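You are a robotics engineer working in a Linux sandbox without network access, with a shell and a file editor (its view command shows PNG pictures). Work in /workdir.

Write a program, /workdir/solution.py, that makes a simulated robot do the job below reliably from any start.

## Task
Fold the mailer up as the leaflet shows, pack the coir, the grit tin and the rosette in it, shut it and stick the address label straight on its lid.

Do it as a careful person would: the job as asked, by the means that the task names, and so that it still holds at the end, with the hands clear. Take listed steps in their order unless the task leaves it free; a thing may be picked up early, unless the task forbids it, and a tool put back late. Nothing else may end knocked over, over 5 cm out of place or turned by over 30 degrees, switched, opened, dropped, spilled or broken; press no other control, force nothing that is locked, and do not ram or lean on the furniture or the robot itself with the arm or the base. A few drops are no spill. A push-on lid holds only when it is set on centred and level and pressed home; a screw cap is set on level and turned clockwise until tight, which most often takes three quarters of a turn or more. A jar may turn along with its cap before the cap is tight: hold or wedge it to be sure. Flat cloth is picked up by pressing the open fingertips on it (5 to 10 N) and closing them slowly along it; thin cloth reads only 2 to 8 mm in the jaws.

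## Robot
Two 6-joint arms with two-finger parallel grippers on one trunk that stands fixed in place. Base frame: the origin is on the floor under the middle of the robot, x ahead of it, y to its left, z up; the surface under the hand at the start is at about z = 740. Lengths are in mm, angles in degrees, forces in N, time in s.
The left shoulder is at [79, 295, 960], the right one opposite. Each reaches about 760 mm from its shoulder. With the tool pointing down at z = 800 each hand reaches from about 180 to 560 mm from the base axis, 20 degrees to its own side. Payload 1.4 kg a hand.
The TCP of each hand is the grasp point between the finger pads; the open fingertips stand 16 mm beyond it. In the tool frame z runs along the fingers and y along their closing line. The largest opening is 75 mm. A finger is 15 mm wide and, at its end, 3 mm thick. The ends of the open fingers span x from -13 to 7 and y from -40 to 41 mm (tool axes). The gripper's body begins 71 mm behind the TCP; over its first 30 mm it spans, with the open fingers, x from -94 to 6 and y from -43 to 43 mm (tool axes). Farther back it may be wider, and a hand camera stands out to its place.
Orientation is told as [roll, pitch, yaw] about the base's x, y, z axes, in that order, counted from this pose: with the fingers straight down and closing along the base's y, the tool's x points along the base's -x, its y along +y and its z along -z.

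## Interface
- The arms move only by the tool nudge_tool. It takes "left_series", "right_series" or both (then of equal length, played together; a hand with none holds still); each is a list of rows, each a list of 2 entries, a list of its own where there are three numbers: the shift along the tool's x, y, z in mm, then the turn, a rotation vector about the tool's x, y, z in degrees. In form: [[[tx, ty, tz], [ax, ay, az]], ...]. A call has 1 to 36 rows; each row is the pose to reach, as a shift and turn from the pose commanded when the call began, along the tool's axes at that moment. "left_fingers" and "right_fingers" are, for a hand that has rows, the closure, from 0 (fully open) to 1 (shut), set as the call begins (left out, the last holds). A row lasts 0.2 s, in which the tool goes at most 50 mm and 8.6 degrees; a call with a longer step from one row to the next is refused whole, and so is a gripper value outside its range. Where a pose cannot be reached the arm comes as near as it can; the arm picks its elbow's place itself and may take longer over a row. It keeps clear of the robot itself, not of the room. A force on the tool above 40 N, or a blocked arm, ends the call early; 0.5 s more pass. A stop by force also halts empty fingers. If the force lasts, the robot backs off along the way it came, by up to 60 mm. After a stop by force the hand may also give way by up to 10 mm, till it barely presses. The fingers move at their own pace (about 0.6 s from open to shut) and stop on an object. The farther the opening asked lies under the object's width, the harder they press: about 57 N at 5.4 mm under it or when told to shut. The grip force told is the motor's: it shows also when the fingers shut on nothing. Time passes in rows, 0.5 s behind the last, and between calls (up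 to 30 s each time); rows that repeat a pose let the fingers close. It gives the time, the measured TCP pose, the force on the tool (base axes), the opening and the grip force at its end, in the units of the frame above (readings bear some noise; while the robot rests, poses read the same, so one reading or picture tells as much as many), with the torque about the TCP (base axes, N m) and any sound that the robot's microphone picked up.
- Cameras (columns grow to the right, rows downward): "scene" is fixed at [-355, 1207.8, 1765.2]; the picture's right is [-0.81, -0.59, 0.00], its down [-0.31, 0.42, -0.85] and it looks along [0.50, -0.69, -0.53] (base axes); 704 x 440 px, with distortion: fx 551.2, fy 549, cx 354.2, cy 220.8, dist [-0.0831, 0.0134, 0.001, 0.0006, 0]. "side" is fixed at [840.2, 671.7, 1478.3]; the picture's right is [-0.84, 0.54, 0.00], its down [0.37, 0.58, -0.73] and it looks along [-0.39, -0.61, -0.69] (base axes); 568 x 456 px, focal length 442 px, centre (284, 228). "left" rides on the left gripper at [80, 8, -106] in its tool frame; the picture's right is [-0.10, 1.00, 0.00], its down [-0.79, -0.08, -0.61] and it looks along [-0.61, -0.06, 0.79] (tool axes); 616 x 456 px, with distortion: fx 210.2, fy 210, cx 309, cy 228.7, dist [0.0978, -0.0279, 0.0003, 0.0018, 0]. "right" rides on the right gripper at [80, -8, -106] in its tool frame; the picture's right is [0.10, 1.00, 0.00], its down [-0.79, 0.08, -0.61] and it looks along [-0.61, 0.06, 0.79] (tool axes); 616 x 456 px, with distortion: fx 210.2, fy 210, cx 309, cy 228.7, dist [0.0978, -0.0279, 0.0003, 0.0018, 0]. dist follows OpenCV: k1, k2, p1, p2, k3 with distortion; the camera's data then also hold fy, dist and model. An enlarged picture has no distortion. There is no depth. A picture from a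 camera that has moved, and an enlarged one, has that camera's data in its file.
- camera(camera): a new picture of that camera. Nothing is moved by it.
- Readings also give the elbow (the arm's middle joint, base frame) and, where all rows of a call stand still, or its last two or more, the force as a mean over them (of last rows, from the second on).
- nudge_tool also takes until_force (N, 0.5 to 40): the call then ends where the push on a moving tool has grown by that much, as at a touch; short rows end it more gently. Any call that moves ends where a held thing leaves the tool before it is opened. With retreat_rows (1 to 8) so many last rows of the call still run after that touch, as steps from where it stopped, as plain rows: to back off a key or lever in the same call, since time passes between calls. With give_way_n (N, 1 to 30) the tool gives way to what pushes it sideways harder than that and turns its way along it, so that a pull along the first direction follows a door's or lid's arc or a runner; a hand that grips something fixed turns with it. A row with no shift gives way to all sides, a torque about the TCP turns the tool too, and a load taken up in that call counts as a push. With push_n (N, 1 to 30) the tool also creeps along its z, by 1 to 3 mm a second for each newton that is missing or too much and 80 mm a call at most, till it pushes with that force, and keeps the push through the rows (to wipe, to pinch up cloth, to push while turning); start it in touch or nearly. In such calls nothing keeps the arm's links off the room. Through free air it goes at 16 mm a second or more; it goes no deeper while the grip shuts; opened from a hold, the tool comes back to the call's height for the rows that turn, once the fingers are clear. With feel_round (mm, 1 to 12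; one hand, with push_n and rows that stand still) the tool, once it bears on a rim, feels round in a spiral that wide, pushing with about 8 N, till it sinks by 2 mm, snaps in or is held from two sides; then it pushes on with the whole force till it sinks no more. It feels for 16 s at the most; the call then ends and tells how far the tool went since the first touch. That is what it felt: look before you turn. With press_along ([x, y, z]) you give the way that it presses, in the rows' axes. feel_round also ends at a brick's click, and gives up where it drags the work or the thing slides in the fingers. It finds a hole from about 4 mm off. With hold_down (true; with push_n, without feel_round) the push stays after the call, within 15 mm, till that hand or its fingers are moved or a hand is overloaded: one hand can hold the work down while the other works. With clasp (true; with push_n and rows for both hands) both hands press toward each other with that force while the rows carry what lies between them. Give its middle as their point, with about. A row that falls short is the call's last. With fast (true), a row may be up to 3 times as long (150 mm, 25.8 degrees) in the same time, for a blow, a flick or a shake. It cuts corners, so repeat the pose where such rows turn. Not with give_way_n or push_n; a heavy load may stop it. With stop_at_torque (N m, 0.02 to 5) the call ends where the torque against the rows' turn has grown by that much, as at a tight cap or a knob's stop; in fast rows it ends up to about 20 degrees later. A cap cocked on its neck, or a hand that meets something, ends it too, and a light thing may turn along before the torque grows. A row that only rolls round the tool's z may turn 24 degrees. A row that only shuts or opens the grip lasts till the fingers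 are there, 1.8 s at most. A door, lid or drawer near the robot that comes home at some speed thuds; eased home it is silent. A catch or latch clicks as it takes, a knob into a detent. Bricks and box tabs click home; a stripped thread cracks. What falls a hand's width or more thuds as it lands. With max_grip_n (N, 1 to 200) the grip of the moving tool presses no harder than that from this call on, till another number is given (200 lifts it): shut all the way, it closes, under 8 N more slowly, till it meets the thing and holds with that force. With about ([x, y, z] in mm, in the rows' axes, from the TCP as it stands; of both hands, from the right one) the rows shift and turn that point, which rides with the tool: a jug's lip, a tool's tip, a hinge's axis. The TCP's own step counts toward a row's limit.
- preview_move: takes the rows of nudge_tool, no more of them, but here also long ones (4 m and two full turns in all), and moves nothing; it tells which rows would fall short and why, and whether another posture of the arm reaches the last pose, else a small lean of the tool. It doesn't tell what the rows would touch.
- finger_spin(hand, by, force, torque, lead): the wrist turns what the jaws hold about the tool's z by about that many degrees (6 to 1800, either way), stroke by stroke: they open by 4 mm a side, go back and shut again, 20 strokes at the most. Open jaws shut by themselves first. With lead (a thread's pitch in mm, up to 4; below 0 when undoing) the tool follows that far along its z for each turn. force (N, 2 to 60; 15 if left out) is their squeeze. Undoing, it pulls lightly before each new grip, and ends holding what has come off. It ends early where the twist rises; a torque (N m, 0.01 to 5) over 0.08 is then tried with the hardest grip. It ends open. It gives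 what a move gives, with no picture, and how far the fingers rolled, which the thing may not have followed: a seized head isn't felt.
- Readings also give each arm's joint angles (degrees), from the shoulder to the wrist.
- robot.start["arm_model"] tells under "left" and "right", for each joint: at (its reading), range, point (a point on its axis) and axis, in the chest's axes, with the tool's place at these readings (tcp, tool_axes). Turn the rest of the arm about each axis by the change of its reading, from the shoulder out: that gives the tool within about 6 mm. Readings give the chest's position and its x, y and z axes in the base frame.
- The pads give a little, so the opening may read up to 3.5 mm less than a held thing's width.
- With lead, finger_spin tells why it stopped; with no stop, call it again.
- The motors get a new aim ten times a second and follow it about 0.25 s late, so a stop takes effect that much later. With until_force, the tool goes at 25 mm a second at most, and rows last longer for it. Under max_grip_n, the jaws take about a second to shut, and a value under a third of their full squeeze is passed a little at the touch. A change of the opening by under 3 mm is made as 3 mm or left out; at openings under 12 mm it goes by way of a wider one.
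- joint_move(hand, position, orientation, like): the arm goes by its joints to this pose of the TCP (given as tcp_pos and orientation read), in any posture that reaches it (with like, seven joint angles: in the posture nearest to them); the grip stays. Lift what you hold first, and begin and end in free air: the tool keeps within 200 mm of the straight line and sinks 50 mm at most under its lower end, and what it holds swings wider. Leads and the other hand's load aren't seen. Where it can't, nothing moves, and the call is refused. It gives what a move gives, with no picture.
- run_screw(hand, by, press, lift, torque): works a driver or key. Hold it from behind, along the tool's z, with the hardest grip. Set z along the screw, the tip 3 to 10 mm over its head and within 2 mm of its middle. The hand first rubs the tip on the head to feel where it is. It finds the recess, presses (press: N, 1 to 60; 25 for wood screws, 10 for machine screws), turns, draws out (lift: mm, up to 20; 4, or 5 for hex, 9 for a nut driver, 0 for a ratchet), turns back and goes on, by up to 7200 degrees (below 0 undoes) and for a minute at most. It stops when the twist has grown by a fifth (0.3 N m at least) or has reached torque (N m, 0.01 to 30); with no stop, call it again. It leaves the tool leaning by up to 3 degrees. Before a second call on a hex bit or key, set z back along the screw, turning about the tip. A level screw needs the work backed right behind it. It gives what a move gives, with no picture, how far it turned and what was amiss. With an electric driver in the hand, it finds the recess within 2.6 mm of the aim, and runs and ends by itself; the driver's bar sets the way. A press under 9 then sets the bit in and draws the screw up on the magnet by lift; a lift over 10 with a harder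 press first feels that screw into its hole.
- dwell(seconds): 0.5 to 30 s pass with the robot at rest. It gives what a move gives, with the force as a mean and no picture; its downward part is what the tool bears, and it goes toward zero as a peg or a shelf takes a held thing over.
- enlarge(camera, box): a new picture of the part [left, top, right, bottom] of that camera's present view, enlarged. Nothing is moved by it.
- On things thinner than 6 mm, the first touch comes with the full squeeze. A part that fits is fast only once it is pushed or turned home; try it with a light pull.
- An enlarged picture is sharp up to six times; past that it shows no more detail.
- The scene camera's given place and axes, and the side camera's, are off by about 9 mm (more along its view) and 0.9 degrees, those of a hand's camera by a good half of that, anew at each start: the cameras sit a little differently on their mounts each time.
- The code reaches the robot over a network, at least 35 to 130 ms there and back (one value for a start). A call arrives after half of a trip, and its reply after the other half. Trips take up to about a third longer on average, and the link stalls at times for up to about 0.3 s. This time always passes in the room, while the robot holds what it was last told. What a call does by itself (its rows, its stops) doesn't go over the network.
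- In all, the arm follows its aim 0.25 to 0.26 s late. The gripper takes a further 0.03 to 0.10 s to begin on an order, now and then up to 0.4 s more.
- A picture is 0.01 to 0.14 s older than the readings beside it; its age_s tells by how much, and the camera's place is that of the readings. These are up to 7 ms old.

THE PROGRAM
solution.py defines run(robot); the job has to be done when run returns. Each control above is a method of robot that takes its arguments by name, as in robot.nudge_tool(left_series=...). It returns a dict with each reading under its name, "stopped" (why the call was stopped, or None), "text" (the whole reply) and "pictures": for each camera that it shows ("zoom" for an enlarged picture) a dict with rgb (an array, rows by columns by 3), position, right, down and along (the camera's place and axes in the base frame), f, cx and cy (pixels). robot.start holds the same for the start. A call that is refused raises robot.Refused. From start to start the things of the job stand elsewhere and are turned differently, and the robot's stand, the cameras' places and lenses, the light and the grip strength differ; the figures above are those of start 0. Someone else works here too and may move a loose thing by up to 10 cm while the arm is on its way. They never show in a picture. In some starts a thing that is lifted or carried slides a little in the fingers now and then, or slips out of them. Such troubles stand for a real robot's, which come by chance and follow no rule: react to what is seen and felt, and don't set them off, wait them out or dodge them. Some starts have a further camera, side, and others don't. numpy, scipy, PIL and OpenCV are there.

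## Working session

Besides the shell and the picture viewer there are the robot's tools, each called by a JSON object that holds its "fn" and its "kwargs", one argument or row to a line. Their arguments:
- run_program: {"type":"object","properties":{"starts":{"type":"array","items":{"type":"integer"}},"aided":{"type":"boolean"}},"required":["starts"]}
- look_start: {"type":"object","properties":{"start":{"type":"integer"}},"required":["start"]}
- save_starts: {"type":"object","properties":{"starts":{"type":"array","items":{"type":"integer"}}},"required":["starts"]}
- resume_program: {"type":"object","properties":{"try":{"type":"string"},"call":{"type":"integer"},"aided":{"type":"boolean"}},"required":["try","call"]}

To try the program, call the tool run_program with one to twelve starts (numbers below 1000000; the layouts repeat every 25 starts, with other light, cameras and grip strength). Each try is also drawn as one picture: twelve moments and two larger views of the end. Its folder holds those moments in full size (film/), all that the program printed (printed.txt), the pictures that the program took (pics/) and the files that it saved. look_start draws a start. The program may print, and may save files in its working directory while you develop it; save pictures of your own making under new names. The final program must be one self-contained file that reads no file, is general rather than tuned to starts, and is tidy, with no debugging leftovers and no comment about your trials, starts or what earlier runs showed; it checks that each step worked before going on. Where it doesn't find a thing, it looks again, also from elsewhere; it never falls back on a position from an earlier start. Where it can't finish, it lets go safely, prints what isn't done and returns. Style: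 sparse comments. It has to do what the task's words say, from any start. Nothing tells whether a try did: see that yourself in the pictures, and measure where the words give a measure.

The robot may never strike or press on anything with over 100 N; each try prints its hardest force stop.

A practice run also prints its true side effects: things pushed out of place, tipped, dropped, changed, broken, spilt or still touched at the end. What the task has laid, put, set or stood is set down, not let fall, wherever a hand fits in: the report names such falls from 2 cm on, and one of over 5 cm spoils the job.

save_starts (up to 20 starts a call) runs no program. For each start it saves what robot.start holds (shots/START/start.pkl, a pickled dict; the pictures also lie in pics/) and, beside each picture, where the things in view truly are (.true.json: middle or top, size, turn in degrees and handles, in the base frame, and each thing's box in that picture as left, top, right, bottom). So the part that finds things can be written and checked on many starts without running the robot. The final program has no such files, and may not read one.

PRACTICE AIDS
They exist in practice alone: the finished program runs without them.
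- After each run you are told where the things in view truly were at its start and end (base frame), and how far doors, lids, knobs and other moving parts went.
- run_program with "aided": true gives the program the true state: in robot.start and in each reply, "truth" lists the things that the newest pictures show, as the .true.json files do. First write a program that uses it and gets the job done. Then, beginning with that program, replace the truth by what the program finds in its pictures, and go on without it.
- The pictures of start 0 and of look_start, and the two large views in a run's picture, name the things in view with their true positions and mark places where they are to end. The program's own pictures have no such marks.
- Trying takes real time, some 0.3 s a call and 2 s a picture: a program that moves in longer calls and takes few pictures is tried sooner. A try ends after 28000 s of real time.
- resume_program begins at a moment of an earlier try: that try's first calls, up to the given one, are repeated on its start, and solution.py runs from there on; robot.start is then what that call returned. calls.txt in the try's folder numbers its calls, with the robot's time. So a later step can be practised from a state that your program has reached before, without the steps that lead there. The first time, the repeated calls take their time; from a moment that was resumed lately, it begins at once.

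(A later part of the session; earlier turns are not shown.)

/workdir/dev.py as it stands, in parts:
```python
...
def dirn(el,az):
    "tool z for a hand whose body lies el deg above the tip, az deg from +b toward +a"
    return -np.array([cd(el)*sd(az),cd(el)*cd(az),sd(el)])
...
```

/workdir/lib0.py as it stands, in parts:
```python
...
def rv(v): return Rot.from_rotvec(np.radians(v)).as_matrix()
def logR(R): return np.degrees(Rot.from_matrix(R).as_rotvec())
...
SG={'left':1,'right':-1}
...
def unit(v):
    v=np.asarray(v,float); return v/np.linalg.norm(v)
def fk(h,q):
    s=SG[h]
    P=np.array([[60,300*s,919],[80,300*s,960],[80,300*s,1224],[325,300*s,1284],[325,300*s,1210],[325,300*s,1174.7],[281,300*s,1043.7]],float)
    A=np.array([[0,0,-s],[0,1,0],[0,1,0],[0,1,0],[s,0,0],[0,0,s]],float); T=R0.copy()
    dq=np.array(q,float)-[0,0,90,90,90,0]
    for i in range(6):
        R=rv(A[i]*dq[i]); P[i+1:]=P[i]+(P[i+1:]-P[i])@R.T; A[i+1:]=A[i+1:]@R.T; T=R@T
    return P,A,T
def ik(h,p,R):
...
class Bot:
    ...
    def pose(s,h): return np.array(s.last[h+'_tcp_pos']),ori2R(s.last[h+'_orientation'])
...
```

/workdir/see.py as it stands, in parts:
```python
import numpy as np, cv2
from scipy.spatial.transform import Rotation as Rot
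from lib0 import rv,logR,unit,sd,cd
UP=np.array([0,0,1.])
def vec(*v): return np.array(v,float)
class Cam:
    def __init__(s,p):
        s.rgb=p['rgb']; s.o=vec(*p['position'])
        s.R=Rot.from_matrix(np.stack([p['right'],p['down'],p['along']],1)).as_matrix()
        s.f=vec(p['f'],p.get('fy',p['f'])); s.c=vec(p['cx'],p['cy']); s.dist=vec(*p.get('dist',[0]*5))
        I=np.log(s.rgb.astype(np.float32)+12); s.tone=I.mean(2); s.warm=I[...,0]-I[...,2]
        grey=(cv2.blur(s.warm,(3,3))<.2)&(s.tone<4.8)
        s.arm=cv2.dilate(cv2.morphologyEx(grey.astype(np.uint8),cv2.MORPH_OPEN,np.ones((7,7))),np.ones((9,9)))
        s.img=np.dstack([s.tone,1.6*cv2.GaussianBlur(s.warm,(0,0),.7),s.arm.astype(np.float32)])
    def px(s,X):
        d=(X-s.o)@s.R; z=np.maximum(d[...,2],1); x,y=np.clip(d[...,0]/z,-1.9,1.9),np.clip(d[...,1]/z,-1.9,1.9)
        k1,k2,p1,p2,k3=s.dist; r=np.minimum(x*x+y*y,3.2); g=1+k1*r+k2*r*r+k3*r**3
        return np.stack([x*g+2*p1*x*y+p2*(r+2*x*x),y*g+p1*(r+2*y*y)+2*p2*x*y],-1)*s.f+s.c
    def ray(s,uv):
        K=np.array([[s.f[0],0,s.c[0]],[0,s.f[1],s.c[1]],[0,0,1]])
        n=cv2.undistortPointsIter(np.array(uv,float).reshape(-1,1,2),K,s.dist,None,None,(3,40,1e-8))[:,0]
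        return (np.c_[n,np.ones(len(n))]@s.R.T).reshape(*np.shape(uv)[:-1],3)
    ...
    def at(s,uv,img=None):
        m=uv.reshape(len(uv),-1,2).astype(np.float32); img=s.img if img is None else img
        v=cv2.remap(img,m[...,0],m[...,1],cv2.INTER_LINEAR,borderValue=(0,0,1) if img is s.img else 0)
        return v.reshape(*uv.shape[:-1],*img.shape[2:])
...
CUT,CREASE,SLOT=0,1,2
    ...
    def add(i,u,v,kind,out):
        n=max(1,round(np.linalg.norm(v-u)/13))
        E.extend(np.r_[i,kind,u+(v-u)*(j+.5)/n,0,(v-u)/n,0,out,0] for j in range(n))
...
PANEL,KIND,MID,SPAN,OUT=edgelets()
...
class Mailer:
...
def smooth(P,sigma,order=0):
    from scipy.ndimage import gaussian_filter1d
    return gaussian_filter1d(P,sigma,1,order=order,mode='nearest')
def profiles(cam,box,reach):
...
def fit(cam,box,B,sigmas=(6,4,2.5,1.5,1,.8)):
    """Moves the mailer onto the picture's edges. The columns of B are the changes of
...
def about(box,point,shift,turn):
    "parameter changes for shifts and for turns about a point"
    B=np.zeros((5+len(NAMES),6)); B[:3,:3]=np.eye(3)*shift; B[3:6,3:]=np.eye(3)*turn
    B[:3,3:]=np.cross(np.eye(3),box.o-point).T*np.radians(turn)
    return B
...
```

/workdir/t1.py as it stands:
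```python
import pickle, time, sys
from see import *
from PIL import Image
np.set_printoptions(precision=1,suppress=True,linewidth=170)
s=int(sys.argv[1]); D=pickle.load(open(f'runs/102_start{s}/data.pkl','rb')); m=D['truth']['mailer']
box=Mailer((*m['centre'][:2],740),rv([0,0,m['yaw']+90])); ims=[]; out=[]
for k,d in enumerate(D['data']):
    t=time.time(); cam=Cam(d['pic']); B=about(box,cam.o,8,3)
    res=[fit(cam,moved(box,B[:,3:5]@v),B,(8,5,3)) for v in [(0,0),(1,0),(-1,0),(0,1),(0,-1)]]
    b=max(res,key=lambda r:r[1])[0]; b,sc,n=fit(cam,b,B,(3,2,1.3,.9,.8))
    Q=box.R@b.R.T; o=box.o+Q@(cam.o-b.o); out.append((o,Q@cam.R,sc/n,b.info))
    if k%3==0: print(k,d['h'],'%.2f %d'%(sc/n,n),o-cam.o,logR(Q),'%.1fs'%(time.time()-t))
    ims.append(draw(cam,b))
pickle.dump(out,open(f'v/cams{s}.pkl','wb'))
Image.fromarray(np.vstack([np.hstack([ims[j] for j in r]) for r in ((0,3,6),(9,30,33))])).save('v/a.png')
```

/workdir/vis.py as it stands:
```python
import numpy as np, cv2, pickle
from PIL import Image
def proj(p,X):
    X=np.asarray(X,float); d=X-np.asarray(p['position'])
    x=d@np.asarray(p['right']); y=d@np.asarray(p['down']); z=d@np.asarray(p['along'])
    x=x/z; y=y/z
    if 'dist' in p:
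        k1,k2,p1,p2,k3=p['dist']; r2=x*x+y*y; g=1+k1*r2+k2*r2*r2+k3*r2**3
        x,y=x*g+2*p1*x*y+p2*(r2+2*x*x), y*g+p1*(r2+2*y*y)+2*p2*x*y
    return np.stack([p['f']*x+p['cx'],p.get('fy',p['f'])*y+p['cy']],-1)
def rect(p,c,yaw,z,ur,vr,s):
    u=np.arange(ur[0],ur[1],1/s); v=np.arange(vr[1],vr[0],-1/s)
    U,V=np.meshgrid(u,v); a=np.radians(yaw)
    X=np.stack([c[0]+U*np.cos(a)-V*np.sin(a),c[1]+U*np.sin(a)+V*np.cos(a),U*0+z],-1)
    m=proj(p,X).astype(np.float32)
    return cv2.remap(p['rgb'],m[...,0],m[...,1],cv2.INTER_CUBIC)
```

View /workdir/v/a.png

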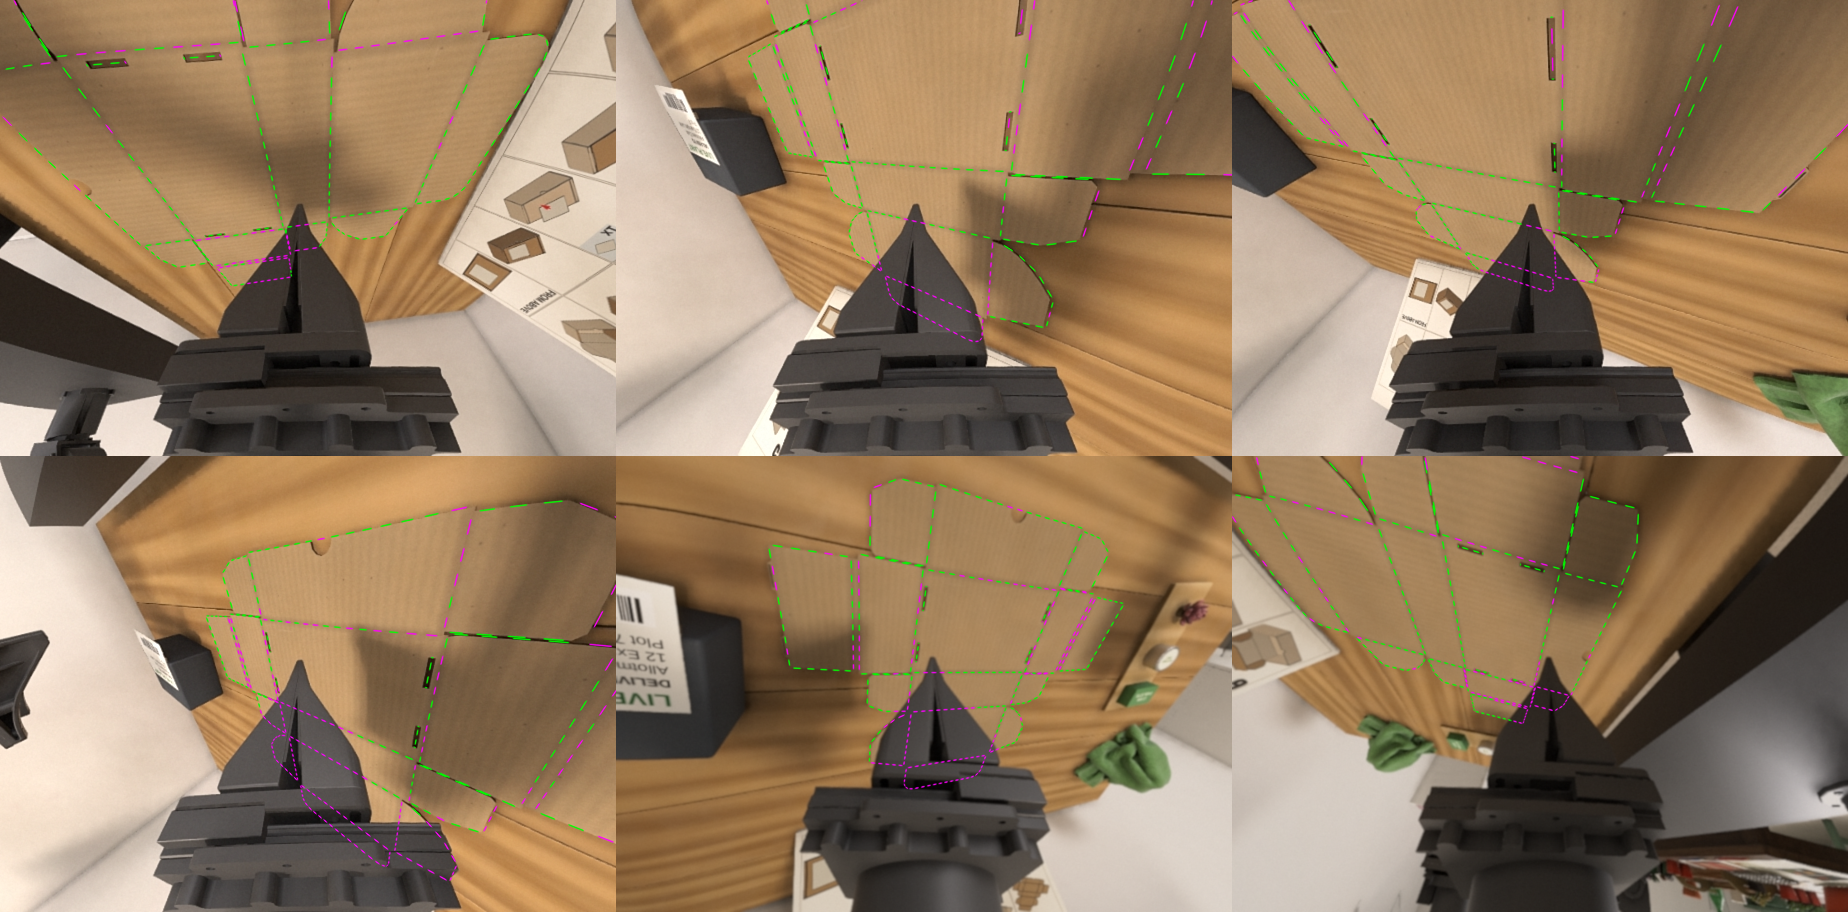

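```bash
cd /workdir; python3 t1.py 3 >/dev/null; python3 t1.py 8 > /dev/null; cat > t2.py <<'E'
import pickle, sys
from see import *
from lib0 import fk,SG
from scipy.optimize import least_squares
np.set_printoptions(precision=1,suppress=True,linewidth=170)
def load(s,h):
    D=pickle.load(open(f'runs/102_start{s}/data.pkl','rb')); C=pickle.load(open(f'v/cams{s}.pkl','rb'))
    return [(d,Cam(d['pic']),c) for d,c in zip(D['data'],C) if d['h']==h and c[2]>.3]
def grav(h,q):
    P,A,T=fk(h,q); G=[(P[1]+P[2])/2,(P[2]+P[3])/2+(P[3]-P[2])*.1,P[3],P[4],P[6]+T@(-35,0,-95)]; m=[1.2,1.0,.4,.4,.9]; j=[1,2,3,4,5]
    return np.array([sum(A[i]@np.cross((g-P[i])/1000,(0,0,-9.8*w)) for g,w,k in zip(G,m,j) if k>=i) for i in range(6)])
if __name__=='__main__':
  for s in (15,3,8):
    for h in SG:
        S=load(s,h); Q=np.array([np.array(d['q'])[[0,1,3,4,5,6]] for d,_,_ in S]); G=np.array([grav(h,q) for q in Q])
        d,cam,_=S[0]; p,T=d['pose']; co=T.T@(cam.o-p); cR=T.T@cam.R
        e=np.array([np.r_[fk(h,q)[0][6]-d['pose'][0],logR(fk(h,q)[2]@d['pose'][1].T)] for q,(d,_,_) in zip(Q,S)])
        print(s,h,len(S),'cam',co,'fk-read',e.mean(0),e.std(0))
        Js=[]; Y=[]
        for q,(d,cam,c) in zip(Q,S):
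            P,A,T=fk(h,q); tip=d['pose'][0]+d['pose'][1]@(7,0,16); w=logR(c[1]@cam.R.T)
            Y.append(np.r_[c[0]+rv(w)@(tip-cam.o)-tip,w*3])
            Jq=np.r_[np.cross(A,tip-P[:6]).T*np.pi/180,A.T*3]; Jc=np.zeros((6,6)); Jc[:3,:3]=T; Jc[3:,3:]=T*3
            Jb=np.zeros((6,6)); Jb[:3,:3]=np.eye(3); Jb[:3,3:]=np.cross(np.eye(3),tip-P[1]).T*np.pi/180; Jb[3:,3:]=3*np.eye(3)
            Js.append((Jq,Jc,Jb))
        Y=np.array(Y); dirn=np.sign(np.diff(Q,axis=0,prepend=Q[:1]))
        print('   raw',Y.mean(0),Y.std(0))
        for name,f in [('off+cam',lambda i,a,c,b:[a*3,c*(4,4,4,.6,.6,.6)]),('+base',lambda i,a,c,b:[a*3,c*(4,4,4,.6,.6,.6),b*(3,3,3,.5,.5,.5)]),
            ('+grav',lambda i,a,c,b:[a*3,c*(4,4,4,.6,.6,.6),a*G[i]*(.3,.3,.3,1,1,1)]),('+sgn',lambda i,a,c,b:[a*3,c*(4,4,4,.6,.6,.6),a*np.tanh(G[i]/.05)]),('+dir',lambda i,a,c,b:[a*3,c*(4,4,4,.6,.6,.6),a*dirn[i]]),
            ('+scale',lambda i,a,c,b:[a*3,c*(4,4,4,.6,.6,.6),a*(Q[i]-Q.mean(0))/50]),
            ('all',lambda i,a,c,b:[a*3,c*(4,4,4,.6,.6,.6),a*G[i]*(.3,.3,.3,1,1,1),a*np.tanh(G[i]/.05),a*dirn[i],a*(Q[i]-Q.mean(0))/50])]:
            X=np.vstack([np.hstack(f(i,*j)) for i,j in enumerate(Js)]); z=np.linalg.solve(X.T@X+np.eye(X.shape[1])*.5,X.T@Y.ravel())
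            print('   %-8s'%name,(Y.ravel()-X@z).reshape(-1,6).std(0),z[:6]*3,z[6:12]*(4,4,4,.6,.6,.6),np.round(z[12:]*10).astype(int))
E
python3 t2.py
```

```text
15 left 27 cam [  78.1    6.1 -105.3] fk-read [-0.  0.  0.  0. -0.  0.] [0.2 0.2 0.2 0.  0.1 0. ]
   raw [ 7.3 -2.3 -6.2 -4.4 -5.6  1. ] [3.2 5.7 3.2 1.7 1.8 0.8]
   off+cam  [1.1 1.1 1.2 0.7 0.7 0.5] [ 0.1 -0.7  1.5 -2.8 -0.4  0.3] [-6.6  5.1  4.1  0.2 -0.5 -0.1] []
   +base    [0.7 0.7 0.6 0.6 0.5 0.4] [ 0.2 -0.1  0.4 -2.7 -0.7  0.4] [-7.2  5.   7.5  0.2 -0.3 -0.1] [-16  11  10   8  -1   1]
   +grav    [0.9 1.  0.8 0.5 0.8 0.4] [ 0.1 -2.4  1.8 -2.7 -0.5  0.3] [-6.9  5.2  6.4  0.2 -0.3 -0.1] [ 0  4  0  4  8 -2]
   +sgn     [1.  1.  1.3 0.7 0.6 0.4] [ 0.1 -0.7  1.3 -2.8 -0.5  0.3] [-6.3  5.1  4.6  0.2 -0.4 -0.1] [ 0 -1  1  0  2  0]
   +dir     [1.  1.1 1.3 0.6 0.6 0.4] [ 0.1 -0.8  1.5 -2.7 -0.4  0.3] [-6.6  5.   4.7  0.2 -0.5 -0.1] [ 0  0  0 -1 -1  0]
   +scale   [0.7 0.7 0.8 0.5 0.8 0.6] [-0.  -1.5  1.7 -2.4 -0.4  0.3] [-7.1  5.1  7.6  0.1 -0.3 -0.1] [ 6  6 -3 -6 -3  0]
   all      [0.6 0.6 0.7 0.5 0.7 0.5] [ 0.  -1.8  2.  -2.4 -0.4  0.3] [-7.   5.1  7.9  0.2 -0.3 -0.1] [ 0  2 -3  5 -2  0  0 -2  2  1  1  2  0 -1  0  0 -1  0  6  4 -2 -1 -1  0]
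15 right 27 cam [  79.2   -7.5 -106.5] fk-read [-0.  0. -0.  0.  0.  0.] [0.2 0.2 0.2 0.  0.1 0. ]
   raw [  3.2 -12.1  -1.4  -2.5   5.1   8.7] [4.3 3.1 3.4 3.  2.4 0.8]
   off+cam  [2.  2.2 1.5 0.9 1.1 0.4] [-1.3  1.2 -1.5  2.7 -1.1 -4.1] [-3.5 -4.3 -1.   0.5  0.3 -0.1] []
   +base    [0.8 0.8 0.6 0.6 0.8 0.4] [-0.7 -0.1  0.7  2.2 -1.2 -3.8] [-2.6 -4.8 -2.6  0.2 -0.1 -0.1] [37  9  1 -4 -1 -3]
   +grav    [1.3 2.  0.8 1.  1.2 0.4] [-1.4  2.  -2.   3.  -1.  -4.2] [-2.5 -4.  -0.1  0.3  0.3 -0.1] [ 0 -2 -1 12  1  0]
   +sgn     [1.6 2.  1.2 0.9 1.  0.4] [-1.3  0.9 -1.7  3.2 -1.1 -4.2] [-3.1 -4.3  1.   0.3  0.4 -0.1] [ 0  1 -2  5  1  0]
   +dir     [1.5 1.8 1.3 0.7 1.1 0.7] [-1.4  1.5 -1.8  2.8 -1.2 -4.3] [-3.3 -3.6 -2.1  0.4  0.2 -0.1] [-2 -1  1  0  0  0]
   +scale   [1.1 1.1 0.9 0.9 1.1 0.8] [-1.3  1.8 -2.2  3.2 -1.1 -4.2] [-3.  -4.3 -2.   0.3  0.1 -0.1] [-12  -5   2  -4  -1   1]
   all      [0.9 0.9 0.8 0.8 1.  0.8] [-1.3  1.  -2.6  3.2 -1.1 -4.3] [-3.  -4.2 -1.6  0.3  0.1 -0.1] [  0   2   4  -1  -3   0   0   1  -3   2   1  -2  -1  -1   0   1   0  -1 -11  -5   5   0  -3   1]
3 left 27 cam [  78.7    6.1 -105.7] fk-read [-0. -0. -0. -0.  0.  0.] [0.3 0.2 0.2 0.  0.  0. ]
   raw [  4.2   4.1 -13.2   7.4   0.2   0.6] [2.8 3.1 2.  1.  1.9 1.3]
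   off+cam  [1.4 1.6 1.  0.9 1.  0.6] [-0.2  0.7 -0.5  0.8  2.1 -0.2] [-2.8  0.1 10.9 -0.2 -0.1 -0.1] []
   +base    [0.6 0.8 0.5 0.6 0.7 0.6] [0.7 0.5 1.3 0.  1.9 0.5] [-3.1  0.9  9.4 -0.1 -0.3 -0. ] [ 27   2   2   1 -19   3]
   +grav    [1.  1.5 0.8 1.  0.5 0.6] [-0.2  1.3 -1.1  1.1  2.2 -0.2] [-2.8  0.2 11.3 -0.2 -0.2 -0. ] [ 0 -2  2  7 -6 -1]
   +sgn     [1.1 1.4 1.  0.9 0.7 0.6] [-0.3  0.5 -0.6  1.2  2.2 -0.2] [-2.9  0.  12.5 -0.1 -0.1 -0. ] [ 0  1 -1  3  0 -1]
   +dir     [1.3 1.3 0.8 0.8 0.8 0.5] [-0.2  0.7 -0.7  1.1  2.2 -0.3] [-2.6 -0.2 11.5 -0.1 -0.1 -0. ] [-1 -1  0 -2 -1 -1]
   +scale   [0.9 1.  0.7 0.9 0.5 0.8] [-0.1  1.  -0.7  0.9  2.2 -0.2] [-2.9  0.2 10.  -0.2 -0.3 -0. ] [-8 -9 -4 -8  0  0]
   all      [0.9 0.8 0.6 0.9 0.4 0.6] [-0.1  0.3 -1.2  0.9  2.2 -0.2] [-2.9  0.3 10.3 -0.2 -0.2 -0. ] [  0   2   4  -6 -10   0   0   0  -1   1   2  -2  -1   0   0   0  -2  -1  -6 -10  -2 -10   2   1]
3 right 27 cam [  79.6   -7.3 -105.9] fk-read [-0.1 -0.  -0.1 -0.   0.  -0. ] [0.2 0.2 0.3 0.1 0.1 0.1]
   raw [ 3.1  3.6 -2.4 -0.3 -0.6 -6.6] [3.7 2.  2.  2.  1.8 0.7]
   off+cam  [0.7 0.8 0.8 0.7 0.8 0.6] [-0.1 -0.1  0.9 -1.3  0.3  2.2] [-3.8  3.7  1.3  0.2 -0.5 -0. ] []
   +base    [0.6 0.6 0.4 0.6 0.7 0.5] [-0.3  0.1  0.4 -1.2 -0.2  2.2] [-4.1  3.4  2.8  0.2 -0.3  0. ] [-11  -2   3 -11  -6   0]
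   +grav    [0.6 0.8 0.7 0.6 0.6 0.6] [-0.2 -1.2  0.7 -1.2  0.1  2.1] [-3.7  3.5  3.5  0.2 -0.3  0. ] [ 0  2  2  5 10  6]
   +sgn     [0.7 0.8 0.8 0.6 0.7 0.6] [-0.1 -0.2  0.8 -1.2  0.2  2.2] [-3.7  3.6  2.   0.2 -0.5  0. ] [0 0 1 1 1 2]
   +dir     [0.7 0.9 0.8 0.6 0.8 0.5] [-0.1 -0.2  0.9 -1.3  0.3  2.2] [-3.7  3.6  1.5  0.2 -0.5 -0. ] [ 0  0  0 -1 -1 -1]
   +scale   [0.7 0.7 0.8 0.6 0.6 0.5] [-0.2 -0.7  1.  -0.9  0.3  2.1] [-3.7  3.8  4.   0.2 -0.4  0. ] [ 3  3 -2 -6 -4 -1]
   all      [0.6 0.6 0.7 0.5 0.5 0.4] [-0.2 -1.8  1.1 -1.1  0.2  2.2] [-3.6  3.7  4.3  0.2 -0.3  0. ] [ 0  5 -2  4  6  1  0 -2  1  0  1  2 -1 -1  0  0 -1 -1  6 -4  0  0  1  0]
8 left 27 cam [  79.7    8.7 -105.8] fk-read [-0.   0.  -0.1  0.   0.   0. ] [0.2 0.3 0.2 0.  0.  0. ]
   raw [ 6.5 -2.8 -5.4 -5.1 -0.3  5.6] [2.6 3.7 2.9 1.1 1.5 1.6]
   off+cam  [1.1 1.  0.9 0.7 1.1 0.7] [-1.  -0.3  0.8 -1.2 -1.7  1.1] [-6.4 -0.3  6.  -0.2 -0.3  0. ] []
   +base    [1.1 1.  0.7 0.7 1.1 0.7] [-0.7  0.2  0.8 -1.2 -2.1  1.2] [-6.6 -0.1  5.9 -0.1 -0.3 -0. ] [  1   3   0   5 -14   2]
   +grav    [1.  1.  0.8 0.6 0.7 0.7] [-1.  -1.2  0.6 -0.8 -1.8  1. ] [-6.1 -0.3  8.4 -0.1 -0.1  0. ] [ 0  2  1  9  8 -1]
   +sgn     [1.1 0.9 0.9 0.7 0.8 0.7] [-1.  -0.4  0.6 -1.  -1.7  1.1] [-6.  -0.4  7.2 -0.1 -0.2  0. ] [0 0 1 2 1 0]
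   +dir     [0.9 0.9 0.9 0.6 0.8 0.6] [-1.  -0.4  0.7 -1.  -1.7  1.1] [-6.4 -0.   6.7 -0.2 -0.3 -0. ] [-1 -1  0 -2 -1 -1]
   +scale   [1.2 0.9 0.8 0.6 0.8 0.7] [-1.  -0.6  0.6 -0.7 -1.7  1. ] [-6.3 -0.2  8.  -0.1 -0.2  0. ] [-1  1 -2 -7 -4 -1]
   all      [0.8 0.9 0.7 0.6 0.6 0.6] [-1.  -1.3  0.4 -0.9 -1.8  1. ] [-5.9 -0.1  8.5 -0.1 -0.1  0. ] [ 0  3  1  6  4  0  0 -1  0  1  1 -3 -1 -1  0 -1 -1 -1  0  0  1  2  0 -1]
8 right 27 cam [  76.    -7.9 -101.8] fk-read [-0.1 -0.1 -0.1 -0.   0.  -0. ] [0.3 0.2 0.2 0.  0.1 0. ]
   raw [-8.7 -2.2 11.6 -5.6 -6.  -4.5] [3.7 5.6 2.1 2.2 1.8 1.2]
   off+cam  [1.  1.  1.2 1.2 0.8 0.9] [ 1.1  0.1  0.5 -1.4  2.8  1.9] [ 11.4   2.3 -17.4   0.4  -0.5   0.1] []
   +base    [0.9 0.9 0.7 0.8 0.6 0.7] [ 1.   0.7  0.1 -1.2  2.   2. ] [ 11.1   1.6 -17.4   0.3  -0.2   0.1] [ -9   3  -5  -9 -21  -3]
   +grav    [1.  1.  1.2 1.1 0.6 0.9] [ 1.1 -0.6 -0.1 -1.4  2.8  2. ] [ 11.5   2.3 -15.6   0.2  -0.3   0.1] [ 0  1  4  7  7 12]
   +sgn     [0.9 1.  1.2 1.2 0.6 0.9] [ 1.1  0.   0.4 -1.4  2.8  2. ] [ 11.6   2.4 -16.8   0.3  -0.4   0.1] [0 0 0 2 0 4]
   +dir     [1.  0.9 1.  1.1 0.7 0.7] [ 1.1  0.1  0.4 -1.4  2.8  1.9] [ 11.6   2.5 -17.4   0.3  -0.5   0.1] [-1 -1  0 -1 -1 -2]
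   +scale   [1.  1.  1.2 1.2 0.6 0.7] [ 1.1 -0.2  0.6 -1.2  2.9  1.9] [ 11.6   2.3 -15.9   0.2  -0.3   0.1] [ 1  0 -3 -6 -3 -3]
   all      [0.8 1.  1.  1.  0.5 0.6] [ 1.1 -2.1  0.9 -1.3  3.   2. ] [ 11.3   2.7 -15.2   0.2  -0.4   0. ] [ 0  7 -4  6 -5  1  0 -2  1  1  0  1 -1 -1  1  0 -1 -2  3 -9  0  2 -4 -1]
```

```bash
cd /workdir; cat >> see.py <<'E'
def fingertips(cam,guess):
    "where the dark fingers end in a hand's picture, near the guessed pixels"
    out=[]; k=4
    for u in np.round(guess).astype(int):
        crop=cam.rgb[u[1]-30:u[1]+45,u[0]-40:u[0]+40].astype(np.float32)
        red=cv2.resize(cv2.GaussianBlur(crop[...,0],(0,0),.6),None,fx=k,fy=k,interpolation=cv2.INTER_CUBIC)
        level=(np.percentile(red[-60:],8)+np.median(red[:160]))/2
        for _ in range(2):
            dark=cv2.morphologyEx((red<level).astype(np.uint8),cv2.MORPH_OPEN,np.ones((7,7)))
            n,label=cv2.connectedComponents(dark); low=label[-1][label[-1]>0]
            if not len(low): return None
            ys,xs=np.nonzero(label==np.bincount(low).argmax()); y=ys.min(); x=xs[ys<y+3*k].mean()
            if y<4*k or not 8*k<x<72*k: return None
            level=(np.percentile(red[y+5*k:y+20*k,int(x)-3*k:int(x)+3*k],15)+np.median(red[y-4*k:y+4*k,int(x)-8*k:int(x)+8*k]))/2
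        out.append(u+(-40,-30)+(vec(x,y-.5)+.5)/k-.5)
    return np.array(out)
E
cat > t3.py <<'E'
from t2 import *
from PIL import Image
# joint fit of everything with common flex coefficients and a common fingertip
rows=[]; ims=[]; hands=[]
for s in (15,3,8):
    for h in SG:
        S=load(s,h); Q=np.array([np.array(d['q'])[[0,1,3,4,5,6]] for d,_,_ in S]); G=np.array([grav(h,q) for q in Q]); dirn=np.sign(np.diff(Q,axis=0,prepend=Q[:1]))
        X=[];Xc=[];Y=[]; tips=[]
        for i,(q,(d,cam,c)) in enumerate(zip(Q,S)):
            P,A,T=fk(h,q); tip=d['pose'][0]+d['pose'][1]@(7,0,16); w=logR(c[1]@cam.R.T)
            Y.append(np.r_[c[0]+rv(w)@(tip-cam.o)-tip,w*3])
            Jq=np.r_[np.cross(A,tip-P[:6]).T*np.pi/180,A.T*3]; Jc=np.zeros((6,6)); Jc[:3,:3]=T; Jc[3:,3:]=T*3
            Jb=np.zeros((6,6)); Jb[:3,:3]=np.eye(3); Jb[:3,3:]=np.cross(np.eye(3),tip-P[1]).T*np.pi/180; Jb[3:,3:]=3*np.eye(3)
            Jl=np.r_[np.array([unit(P[2]-P[1]),unit(P[3]-P[2]),unit(P[4]-P[3])]).T,np.zeros((3,3))]
            X.append(dict(off=Jq*2.5,cam=Jc*(7,5,8,.6,.6,.6),bxyz=Jb[:,:3]*4,brot=Jb[:,3:]*.5,scale=Jq*(q-Q.mean(0))/50*.5,link=Jl*3,flex=Jq*G[i]*(.1,.1,.1,.3,.3,.3)))
            Xc.append(np.hstack([Jq*G[i],Jq*np.tanh(G[i]/.05),Jq*dirn[i]]))
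            opn=d['pose'][0][2]>915 and abs(abs(d['pose'][0][1])-300)<20
            pts=np.array([(7,y,16) for y in ((-38.7,38.7) if opn else (0,))]); f=fingertips(cam,cam.px(pts@d['pose'][1].T+d['pose'][0]))
            if f is not None: tips.append((opn,f,cam,d['pose'],pts))
        hands.append((X,np.vstack(Xc),np.ravel(Y),tips))
        F=np.array([t[1][0] for t in tips if not t[0]]); print(s,h,len(F),np.median(F,0),np.percentile(abs(F-np.median(F,0)),80,axis=0),[t[1].ravel() for t in tips if t[0]])
from scipy.linalg import block_diag
for keys in [('off','cam'),('off','cam','bxyz'),('off','cam','bxyz','brot'),('off','cam','scale'),('off','cam','link'),('off','cam','flex'),('off','cam','bxyz','brot','scale','link','flex')]:
    Xs=[np.vstack([np.hstack([x[k] for k in keys]) for x in H[0]]) for H in hands]; X=np.hstack([block_diag(*Xs),np.vstack([H[1] for H in hands])]); Y=np.concatenate([H[2] for H in hands])
    z=np.linalg.solve(X.T@X+np.eye(X.shape[1])*.4,X.T@Y); print(keys,np.round((Y-X@z).reshape(-1,6).std(0)*100),np.round(z[-18:]*100).astype(int))
Z=z[:-18].reshape(6,-1); print(Z[:,12:])
for H,zz in zip(hands,Z):
    c=zz[6:12]*(7,5,8,.6,.6,.6); out=[]
    for opn,f,cam,(p,T),pts in H[3][-2:]:
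        tip=p+T@(7,0,16); Qc=T@rv(c[3:])@T.T; cam.o=tip+T@c[:3]+Qc@(cam.o-tip); cam.R=Qc@cam.R
        r=cam.ray(f)@T; o=(cam.o-p)@T; X=o+r*(16-o[2])/r[:,2:]; out.append(X[:,:2].ravel())
    print(c,out)
E
python3 t3.py
```

```text
15 left 24 [299.4 203.5] [0.1 0.2] [array([236.7, 208. , 364.2, 198.8])]
15 right 26 [316.  200.8] [0.2 0.2] [array([249.4, 175.5, 373.2, 205.2])]
3 left 25 [305.5 211.5] [0.1 0.3] [array([242.9, 217.2, 371.2, 205.5])]
3 right 26 [305.3 202.5] [0.  0.2] [array([241.8, 198. , 365.6, 207.8])]
8 left 23 [307.4 204.8] [0.1 0.2] [array([245.1, 210. , 371.8, 199.2])]
8 right 25 [306.6 206.2] [0.1 0. ] [array([252. , 201.2, 359.4, 211.2])]
('off', 'cam') [122. 125. 107.  76.  70.  58.] [  0   3   0  33 -11  29   0 -16   7  13  11  -3  -8  -6   1  -3 -10 -11]
('off', 'cam', 'bxyz') [73. 67. 70. 65. 53. 54.] [  0   6   1  50  21  30   0 -39  16   7   7  -4  -6  -6   1  -3  -9 -11]
('off', 'cam', 'bxyz', 'brot') [68. 66. 48. 40. 49. 41.] [  0   5  -1  47  65  -3   0  -6  16   7   7  -7  -6  -5   2  -3  -8 -10]
('off', 'cam', 'scale') [84. 85. 79. 77. 69. 63.] [  0   9   2  30 -30  27   0 -46   0  10  11  -4  -7  -7   1  -3  -9 -10]
('off', 'cam', 'link') [ 84. 114.  87.  70.  63.  56.] [  0   5   5  35  -1  26   0 -26   0   9  11  -4  -7  -7   2  -4 -10 -11]
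('off', 'cam', 'flex') [ 97. 118.  80.  80.  73.  57.] [  0   4   3  39 -15  26   0 -19  -1  10  12  -3  -7  -7   1  -4 -10 -11]
('off', 'cam', 'bxyz', 'brot', 'scale', 'link', 'flex') [65. 64. 44. 38. 46. 39.] [  0   7  -3  49  46  -6   0 -20  24   7   8  -2  -7  -5   2  -4  -8 -10]
[[-1.1  0.9  0.4  0.2 -0.7 -0.1  0.3  0.2  0.2  0.1 -0.   0.1  0.1 -0.4  0.4  0.  -0.1 -0.3 -0.  -0.  -0.1]
 [ 2.7  0.6 -0.2 -0.2 -0.2 -0.   0.1  0.2 -0.   0.2 -0.1  0.1 -0.1  0.1 -0.4  0.  -0.2  0.1  0.6  0.2  0.1]
 [ 1.8  0.4  0.5 -0.3 -2.2  0.1  0.1 -0.9 -0.3 -0.2 -0.2 -0.   0.  -0.2 -0.1  0.  -0.2  0.1 -0.4 -0.2  0.1]
 [-0.8 -0.2 -0.1 -0.8 -0.7  0.4  0.3 -0.4  0.3  0.2  0.2  0.  -0.1 -0.3  0.2  0.   0.4 -0.1 -0.2  0.2  0.1]
 [-0.2  0.5 -0.2  0.3 -2.1 -0.1  0.  -0.2  0.1 -0.  -0.5 -0.1  0.4 -0.1 -0.2  0.   0.1 -0.   0.2  0.2 -0.1]
 [-0.8  0.2  0.2  0.1 -2.8  0.   0.5 -0.3 -0.1 -0.1 -0.4 -0.1 -0.3  0.5  0.1  0.   0.1  0.2 -0.2 -0.2 -0.1]]
[-7.   5.1  9.1  0.2 -0.2 -0.1] [array([ 4.5, -0.6]), array([  7.8, -39.9,   7.4,  38.7])]
[-2.4 -4.6 -0.3  0.1  0.1 -0.2] [array([ 6.6, -0.6]), array([ 19.4, -42.8,   6.7,  38.7])]
[-3.   0.8 12.3 -0.1 -0.2 -0. ] [array([ 7. , -1.5]), array([  5.9, -41.4,   6.6,  37.6])]
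[-3.9  3.5  4.1  0.2 -0.2  0.1] [array([5.5, 1.6]), array([  4.6, -39.2,   5.2,  41. ])]
[-6.3  0.   9.8 -0.1 -0.1 -0. ] [array([6.9, 0.3]), array([  7.8, -38.8,   7.7,  39.1])]
[ 11.4   2.  -15.5   0.2  -0.1   0.1] [array([4.7, 0.7]), array([  5.4, -39.1,   4.7,  40.1])]
```

```bash
cd /workdir; cat > t4.py <<'E'
from t2 import *
from lib0 import ik
for s in (15,3,8):
    for h in SG:
        S=load(s,h); Q=np.array([np.array(d['q'])[[0,1,3,4,5,6]] for d,_,_ in S]); G=np.array([grav(h,q) for q in Q]); dirn=np.sign(np.diff(Q,axis=0,prepend=Q[:1]))
        E=np.array([ik(h,*d['pose'])[0]-ik(h,*d['cmd'])[0] for d,_,_ in S]); P=np.array([d['pose'][0]-d['cmd'][0] for d,_,_ in S])
        print(s,h,'pos',P.mean(0),P.std(0),'q',np.round(E.mean(0)*100),np.round(E.std(0)*100))
        o=[]
        for j in range(6):
            X=np.c_[np.ones(len(Q)),G[:,j],dirn[:,j]][1:]; z=np.linalg.solve(X.T@X+np.eye(3)*.05,X.T@E[1:,j]); o.append('%d,%d,%d/%d'%(*(z*100),100*(E[1:,j]-X@z).std()))
        print('    ',o)
E
python3 t4.py; python3 -c "
import pickle,json
D=pickle.load(open('/workdir/runs/102_start15/data.pkl','rb'))
print({k:v for k,v in D['truth']['mailer'].items()}); print(D['start']['text'][:1500]); print(list(D['start'].keys()))"; python3 -c "import black" ; python3 -c "import autopep8"; python3 -c "import yapf"
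```

```text
15 left pos [-0.2  0.3 -0.4] [2.2 1.6 1.5] q [ -3.  12. -20.  30.   3.   1.] [15. 32. 34. 74. 75. 65.]
     ['-2,0,-8/10', '14,0,-18/26', '-99,15,-11/32', '20,-8,-49/57', '4,45,-67/20', '-3,-62,-59/23']
15 right pos [-0.3 -0.2 -0.7] [2.2 1.9 1.8] q [ 1. -0.  5.  2. 11. -6.] [13. 35. 30. 71. 63. 62.]
     ['1,0,-3/11', '32,-3,-21/24', '22,-3,-11/27', '-13,64,-48/40', '-3,49,-50/30', '1,-5,-59/20']
3 left pos [-0.5 -0.  -0.7] [2.2 2.  1.4] q [ 3.  4. -3. 11. -0.  1.] [28. 32. 38. 78. 71. 82.]
     ['2,0,-12/23', '56,-6,-7/25', '21,-4,-14/34', '3,116,-17/58', '-14,45,-53/43', '-1,85,-74/30']
3 right pos [-0.6 -0.8 -1.3] [1.8 2.  1.8] q [ -5.   7.   4.  15.   4. -10.] [17. 35. 41. 72. 63. 68.]
     ['-4,0,1/17', '-25,3,-26/27', '9,-1,-14/38', '14,9,-47/52', '-3,28,-54/25', '-1,43,-64/22']
8 left pos [-0.4  0.3 -0.6] [2.3 1.5 1.2] q [-1.  0. -7. 18. 13.  4.] [11. 25. 25. 75. 69. 66.]
     ['0,0,-5/9', '8,0,-16/17', '-21,3,-11/23', '11,24,-47/53', '5,91,-54/25', '2,-7,-62/17']
8 right pos [-0.3  0.1 -0.5] [2.1 1.7 2. ] q [ -1.  -1.   0.   3. -12.  -3.] [ 8. 35. 35. 76. 63. 82.]
     ['-1,0,-2/7', '-16,1,-32/15', '4,0,-16/32', '-13,49,-58/34', '-14,53,-47/34', '0,-9,-78/25']
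{'name': 'mailer', 'centre': [368.0, 19.0, 741.0], 'size': [206.0, 128.0, 3.0], 'yaw': -91.0, 'tilt': 0, 'foot_top_z': [740.0, 743.0]}
time_s: 0.0
left_tcp_pos: [233.9, 602.3, 956.5]
left_orientation: [0.6, -0.1, 0.5]
left_wrist_force: [-1.1, -1.2, 0.2]
left_moment: [0.02, -0.01, 0.0]
left_grip_width: 74.9
left_grasp_force: 0.1
left_joint angles: [-54.1, 22.0, 0.0, 83.5, 74.0, 90.3, -53.6]
left_elbow: [130.0, 395.9, 1205.1]
right_tcp_pos: [271.9, -37.0, 957.1]
right_orientation: [0.3, -0.3, 0.4]
right_wrist_force: [-1.1, -0.2, -0.2]
right_moment: [-0.01, 0.03, 0.03]
right_grip_width: 74.9
right_grasp_force: 0.2
right_joint angles: [45.8, 20.7, 0.0, 85.2, 73.6, 90.1, 45.5]
right_elbow: [139.0, -219.0, 1207.0]
chest position: [-0.1, 0.0, 960.0]
chest axes: [[1.0, -0.0002, 0.0], [0.0002, 1.0, 0.0], [0.0, 0.0, 1.0]]
['stopped', 'text', 'time_s', 'left_tcp_pos', 'left_orientation', 'left_wrist_force', 'left_moment', 'left_grip_width', 'left_grasp_force', 'left_joint angles', 'left_elbow', 'right_tcp_pos', 'right_orientation', 'right_wrist_force', 'right_moment', 'right_grip_width', 'right_grasp_force', 'right_joint angles', 'right_elbow', 'chest position', 'chest axes', 'truth', 'pictures', 'arm_model']Traceback (most recent call last):
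  File "<string>", line 1, in <module>
    import black
ModuleNotFoundError: No module named 'black'
Traceback (most recent call last):
  File "<string>", line 1, in <module>
    import autopep8
ModuleNotFoundError: No module named 'autopep8'
Traceback (most recent call last):
  File "<string>", line 1, in <module>
    import yapf
ModuleNotFoundError: No module named 'yapf'
```

```bash
cd /workdir; cat > kin.py <<'E'
import numpy as np, cv2
from scipy.spatial.transform import Rotation
from scipy.optimize import least_squares
from scipy.ndimage import gaussian_filter1d
L,R='left','right'
SG={L:1,R:-1}
OTHER={L:R,R:L}
TABLE=740.
def vec(*v): return np.array(v,float)
def norm(v,axis=None): return np.linalg.norm(v,axis=axis)
def unit(v): return np.asarray(v,float)/norm(v)
def sd(a): return np.sin(np.radians(a))
def cd(a): return np.cos(np.radians(a))
def rv(v): return cv2.Rodrigues(np.radians(vec(*v)))[0]
def logR(Q): return np.degrees(Rotation.from_matrix(Q).as_rotvec())
UP=vec(0,0,1)
DOWN=np.diag([-1.,1,-1])
TIP=vec(1,0,16)
EDGE=vec(7,0,16)
LIMITS=vec((-148,173),(-88,118),(2,175),(-88,88),(2,178),(-118,118))
STIFFNESS=vec(280,400,400,25,15,10)
def fk(h,q):
    "Points and axes of the six joints, then the TCP, and the tool's axes."
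    y=300*SG[h]
    P=vec((60,y,919),(80,y,960),(80,y,1224),(325,y,1284),(325,y,1210),(325,y,1174.7),(281,y,1043.7))
    A=vec((0,0,-SG[h]),(0,1,0),(0,1,0),(0,1,0),(SG[h],0,0),(0,0,SG[h])); T=DOWN
    for i,angle in enumerate(q-vec(0,0,90,90,90,0)):
        Q=rv(A[i]*angle); P[i+1:]=P[i]+(P[i+1:]-P[i])@Q.T; A[i+1:]=A[i+1:]@Q.T; T=Q@T
    return P,A,T
def ik(h,p,T):
    "Joint angles for a pose, and the margin that is left to the limits."
    W=p+T@(-44,0,-166.3)-(60,300*SG[h],960); az=np.degrees(np.arctan2(W[1],W[0])); Q=rv((0,0,-az)); W=Q@W; T=Q@T
    pitch=np.degrees(np.arctan2(-T[0,2],-T[2,2])); side=np.degrees(np.arcsin(np.clip(T[1,2],-1,1)))
    x,z=W[0]-20+74*sd(pitch),W[2]+74*cd(pitch); upper,fore,far=264,np.hypot(245,60),np.hypot(x,z)
    bend=np.degrees(np.arccos(np.clip((far**2-upper**2-fore**2)/(2*upper*fore),-1,1)))
    q2=np.degrees(np.arctan2(x,z)-np.arctan2(fore*sd(bend),upper+fore*cd(bend))); q3=bend+13.76
    Q=(rv((0,pitch,0))@rv((side,0,0))).T@T@DOWN
    q=vec(-SG[h]*az,q2,q3,180+pitch-q2-q3,90+SG[h]*side,SG[h]*np.degrees(np.arctan2(Q[1,0],Q[0,0])))
    return q,min((q-LIMITS[:,0]).min(),(LIMITS[:,1]-q).min(),(upper+fore-far)/2)
def axes(z,x):
    z=unit(z); x=unit(x-z*(x@z))
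    return np.stack([x,np.cross(z,x),z],1)
# An arm's errors: joint offsets, shift and turn of its foot, shift and turn of its camera.
SPREAD=np.repeat([1.,2.5,4,.6,7,.5],3)
def true_pose(h,q,err):
    P,A,T=fk(h,q); sag=np.zeros(6)
    sag[3:5]=.0045*np.cross(A[3:5],P[6]+T@(-35,0,-95)-P[3:5])@-UP
    P,A,T=fk(h,q+err[:6]+sag); Q=rv(err[9:12])
    return P[1]+err[6:9]+Q@(P[6]-P[1]),Q@T
def read_pose(h,pose,err):
    "What the readings show when the tool truly is at this pose."
    p,T=pose
    for _ in range(2):
        q=ik(h,p,T)[0]; P,A,T0=fk(h,q); p1,T1=true_pose(h,q,err); p,T=pose[0]+P[6]-p1,T0@T1.T@pose[1]
    return p,T
E
python3 - <<'E'
import re
s=open('/workdir/see.py').read()
s=s.replace('''import numpy as np, cv2
from scipy.spatial.transform import Rotation as Rot
from lib0 import rv,logR,unit,sd,cd
UP=np.array([0,0,1.])
def vec(*v): return np.array(v,float)
''','from kin import *\n').replace('Rot.from','Rotation.from').replace('    from scipy.ndimage import gaussian_filter1d\n','')
s+='''def overhead(cam,z,x,y,step,img=None):
    "The picture laid on the level plane at z; rows run along x and columns along y."
    X,Y=np.meshgrid(np.arange(*x,step),np.arange(*y,step),indexing='ij'); P=np.dstack([X,Y,X*0+z])
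    return cam.at(np.where(((P-cam.o)@cam.R[:,2]>20)[...,None],cam.px(P),-9),img)
def blank_guesses(cam,count=3):
    "Places at which the outline of the flat blank parts greyer card from warmer wood."
    V=cv2.resize(overhead(cam,TABLE+3,(0,900),(-500,600),2.),None,fx=.5,fy=.5,interpolation=cv2.INTER_AREA)
    G=np.dstack(np.gradient(cv2.GaussianBlur(V[...,1],(0,0),1.2))); G*=(cv2.dilate(V[...,2],np.ones((3,3)))<.1)[...,None]/(norm(G,2)[...,None]+.03)
    G=cv2.GaussianBlur(G.astype(np.float32),(0,0),1); found=[]; cut=(KIND==CUT)&(PANEL>0)
    for yaw in range(-48,49,3):
        Q=rv((0,0,yaw))[:2,:2]; K=np.zeros((171,171,2),np.float32); i=np.round(MID[cut,:2]@Q.T/4).astype(int)+85
        np.add.at(K,(i[:,0],i[:,1]),OUT[cut,:2]@Q.T)
        S=sum(cv2.filter2D(G[...,c],-1,K[...,c],borderType=cv2.BORDER_CONSTANT) for c in (0,1))[50:145,70:190]
        r,c=np.unravel_index(S.argmax(),S.shape); found.append((S.max(),201+4*r,-219+4*c,yaw))
    best=[]
    for f in sorted(found)[::-1]:
        if all(norm(vec(*f[1:])-b[1:])>12 for b in best): best.append(f)
    return [Mailer((x,y,TABLE),rv((0,0,yaw))) for _,x,y,yaw in best[:count]]
'''
open('/workdir/see.py','w').write(s)
E
ls shots | tr '\n' ' '; ls shots/0/pics; cat > t1.py <<'E'
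import pickle, time, json, glob
from see import *
np.set_printoptions(precision=1,suppress=True,linewidth=170)
for n in range(25):
    S=pickle.load(open(f'shots/{n}/start.pkl','rb')); T=[t for f in glob.glob(f'shots/{n}/pics/*scene*.true.json') for t in json.load(open(f))]
    T=json.load(open(glob.glob(f'shots/{n}/pics/*scene*.true.json')[0])); T=T if isinstance(T,list) else T.get('things',T)
    m=[t for t in T if t['name']=='mailer'][0]; o=[]
    for c,p in S['pictures'].items():
        cam=Cam(p); G=blank_guesses(cam); hand=c in SG
        r=[fit(cam,g,about(g,cam.o,8,3 if hand else .9),(8,5,3,2,1.3,.9) if hand else (3,2,1.3,.9)) for g in G]; k=np.argmax([x[1] for x in r]); b,sc,cnt=r[k]
        o.append('%s:%d %.2f/%d e%d,%d'%(c[:2],k,sc/max(cnt,1),cnt,norm(G[k].o[:2]-m['centre'][:2]),logR(b.R)[2]-m['yaw']-90))
    print(n,' | '.join(o))
E
time python3 t1.py
```

```text
0 1 10 11 12 13 14 15 16 17 18 19 2 20 21 22 23 24 3 4 5 6 7 8 9 000_left.json
000_left.png
000_left.true.json
000_right.json
000_right.png
000_right.true.json
000_scene.json
000_scene.png
000_scene.true.json
000_side.json
000_side.png
000_side.true.json
0 sc:0 0.35/315 e47,0 | ri:0 0.35/303 e13,0 | le:0 0.44/304 e19,0 | si:0 0.48/340 e17,0
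1 sc:0 0.41/340 e19,0 | ri:0 0.47/331 e9,4 | le:0 0.43/242 e37,2 | si:0 0.34/316 e7,0
2 sc:0 0.36/216 e9,0 | ri:0 0.47/312 e43,0 | le:2 0.47/178 e31,2 | si:0 0.50/336 e14,0
3 sc:0 0.35/278 e26,0 | ri:1 0.54/199 e40,2 | le:0 0.53/263 e12,0 | si:0 0.46/297 e10,0
4 sc:0 0.52/330 e6,0 | ri:0 0.48/315 e18,0 | le:0 0.49/273 e11,2 | si:2 0.13/213 e182,-16
5 sc:0 0.43/337 e27,0 | ri:0 0.40/335 e6,0 | le:0 0.47/284 e18,1 | si:0 0.36/216 e10,0
6 sc:0 0.33/218 e8,0 | ri:0 0.48/325 e13,-1 | le:0 0.52/301 e5,0 | si:0 0.46/336 e16,0
7 sc:0 0.42/327 e16,0 | ri:2 0.51/310 e8,-1 | le:0 0.40/324 e10,0 | si:0 0.38/323 e27,0
8 sc:0 0.47/340 e17,0 | ri:0 0.45/312 e19,1 | le:1 0.37/242 e43,-1 | si:0 0.25/224 e32,0
9 sc:0 0.39/330 e6,0 | ri:0 0.41/326 e6,0 | le:0 0.52/232 e8,0 | si:0 0.30/229 e30,0
10 sc:0 0.44/336 e14,0 | ri:0 0.42/307 e31,0 | le:0 0.52/274 e12,-2 | si:0 0.37/325 e8,0
11 sc:0 0.39/317 e17,0 | ri:0 0.49/300 e15,2 | le:0 0.48/263 e35,-3 | si:0 0.32/242 e22,0
12 sc:0 0.42/260 e6,0 | ri:0 0.46/208 e21,-3 | le:0 0.41/302 e18,-1 | si:0 0.36/245 e15,0
13 sc:0 0.50/250 e15,1 | ri:0 0.39/234 e30,-2 | le:2 0.29/220 e57,-4 | si:0 0.52/340 e8,0
14 sc:0 0.33/273 e48,0 | ri:2 0.39/299 e35,-2 | le:1 0.37/283 e29,-1 | si:0 0.54/340 e6,0
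15 sc:0 0.44/336 e17,0 | ri:1 0.36/304 e18,-3 | le:1 0.50/156 e37,0 | si:0 0.43/290 e2,0
16 sc:0 0.20/217 e12,0 | ri:0 0.49/302 e19,-2 | le:0 0.42/329 e27,3 | si:0 0.45/274 e9,0
17 sc:0 0.43/309 e8,0 | ri:2 0.42/313 e28,-4 | le:0 0.37/309 e12,0 | si:0 0.34/321 e10,0
18 sc:0 0.47/320 e32,0 | ri:0 0.51/325 e10,0 | le:0 0.44/233 e31,-2 | si:0 0.40/255 e4,0
19 sc:0 0.45/340 e12,0 | ri:0 0.49/317 e18,2 | le:0 0.55/167 e43,3 | si:0 0.41/340 e14,0
20 sc:0 0.49/340 e17,0 | ri:0 0.32/260 e26,-2 | le:2 0.48/266 e19,3 | si:0 0.49/340 e15,0
21 sc:0 0.41/340 e13,0 | ri:0 0.54/298 e7,0 | le:0 0.45/195 e31,1 | si:0 0.24/158 e13,0
22 sc:0 0.45/337 e23,0 | ri:0 0.43/317 e24,-4 | le:0 0.49/311 e33,-3 | si:0 0.47/258 e3,0
23 sc:0 0.38/259 e18,0 | ri:0 0.52/238 e27,2 | le:0 0.36/299 e14,-1 | si:0 0.50/289 e12,0
24 sc:0 0.52/340 e26,0 | ri:0 0.45/340 e19,-3 | le:0 0.44/160 e34,1 | si:0 0.45/298 e5,0
real	0m42.161s
user	0m42.111s
sys	0m1.114s
```

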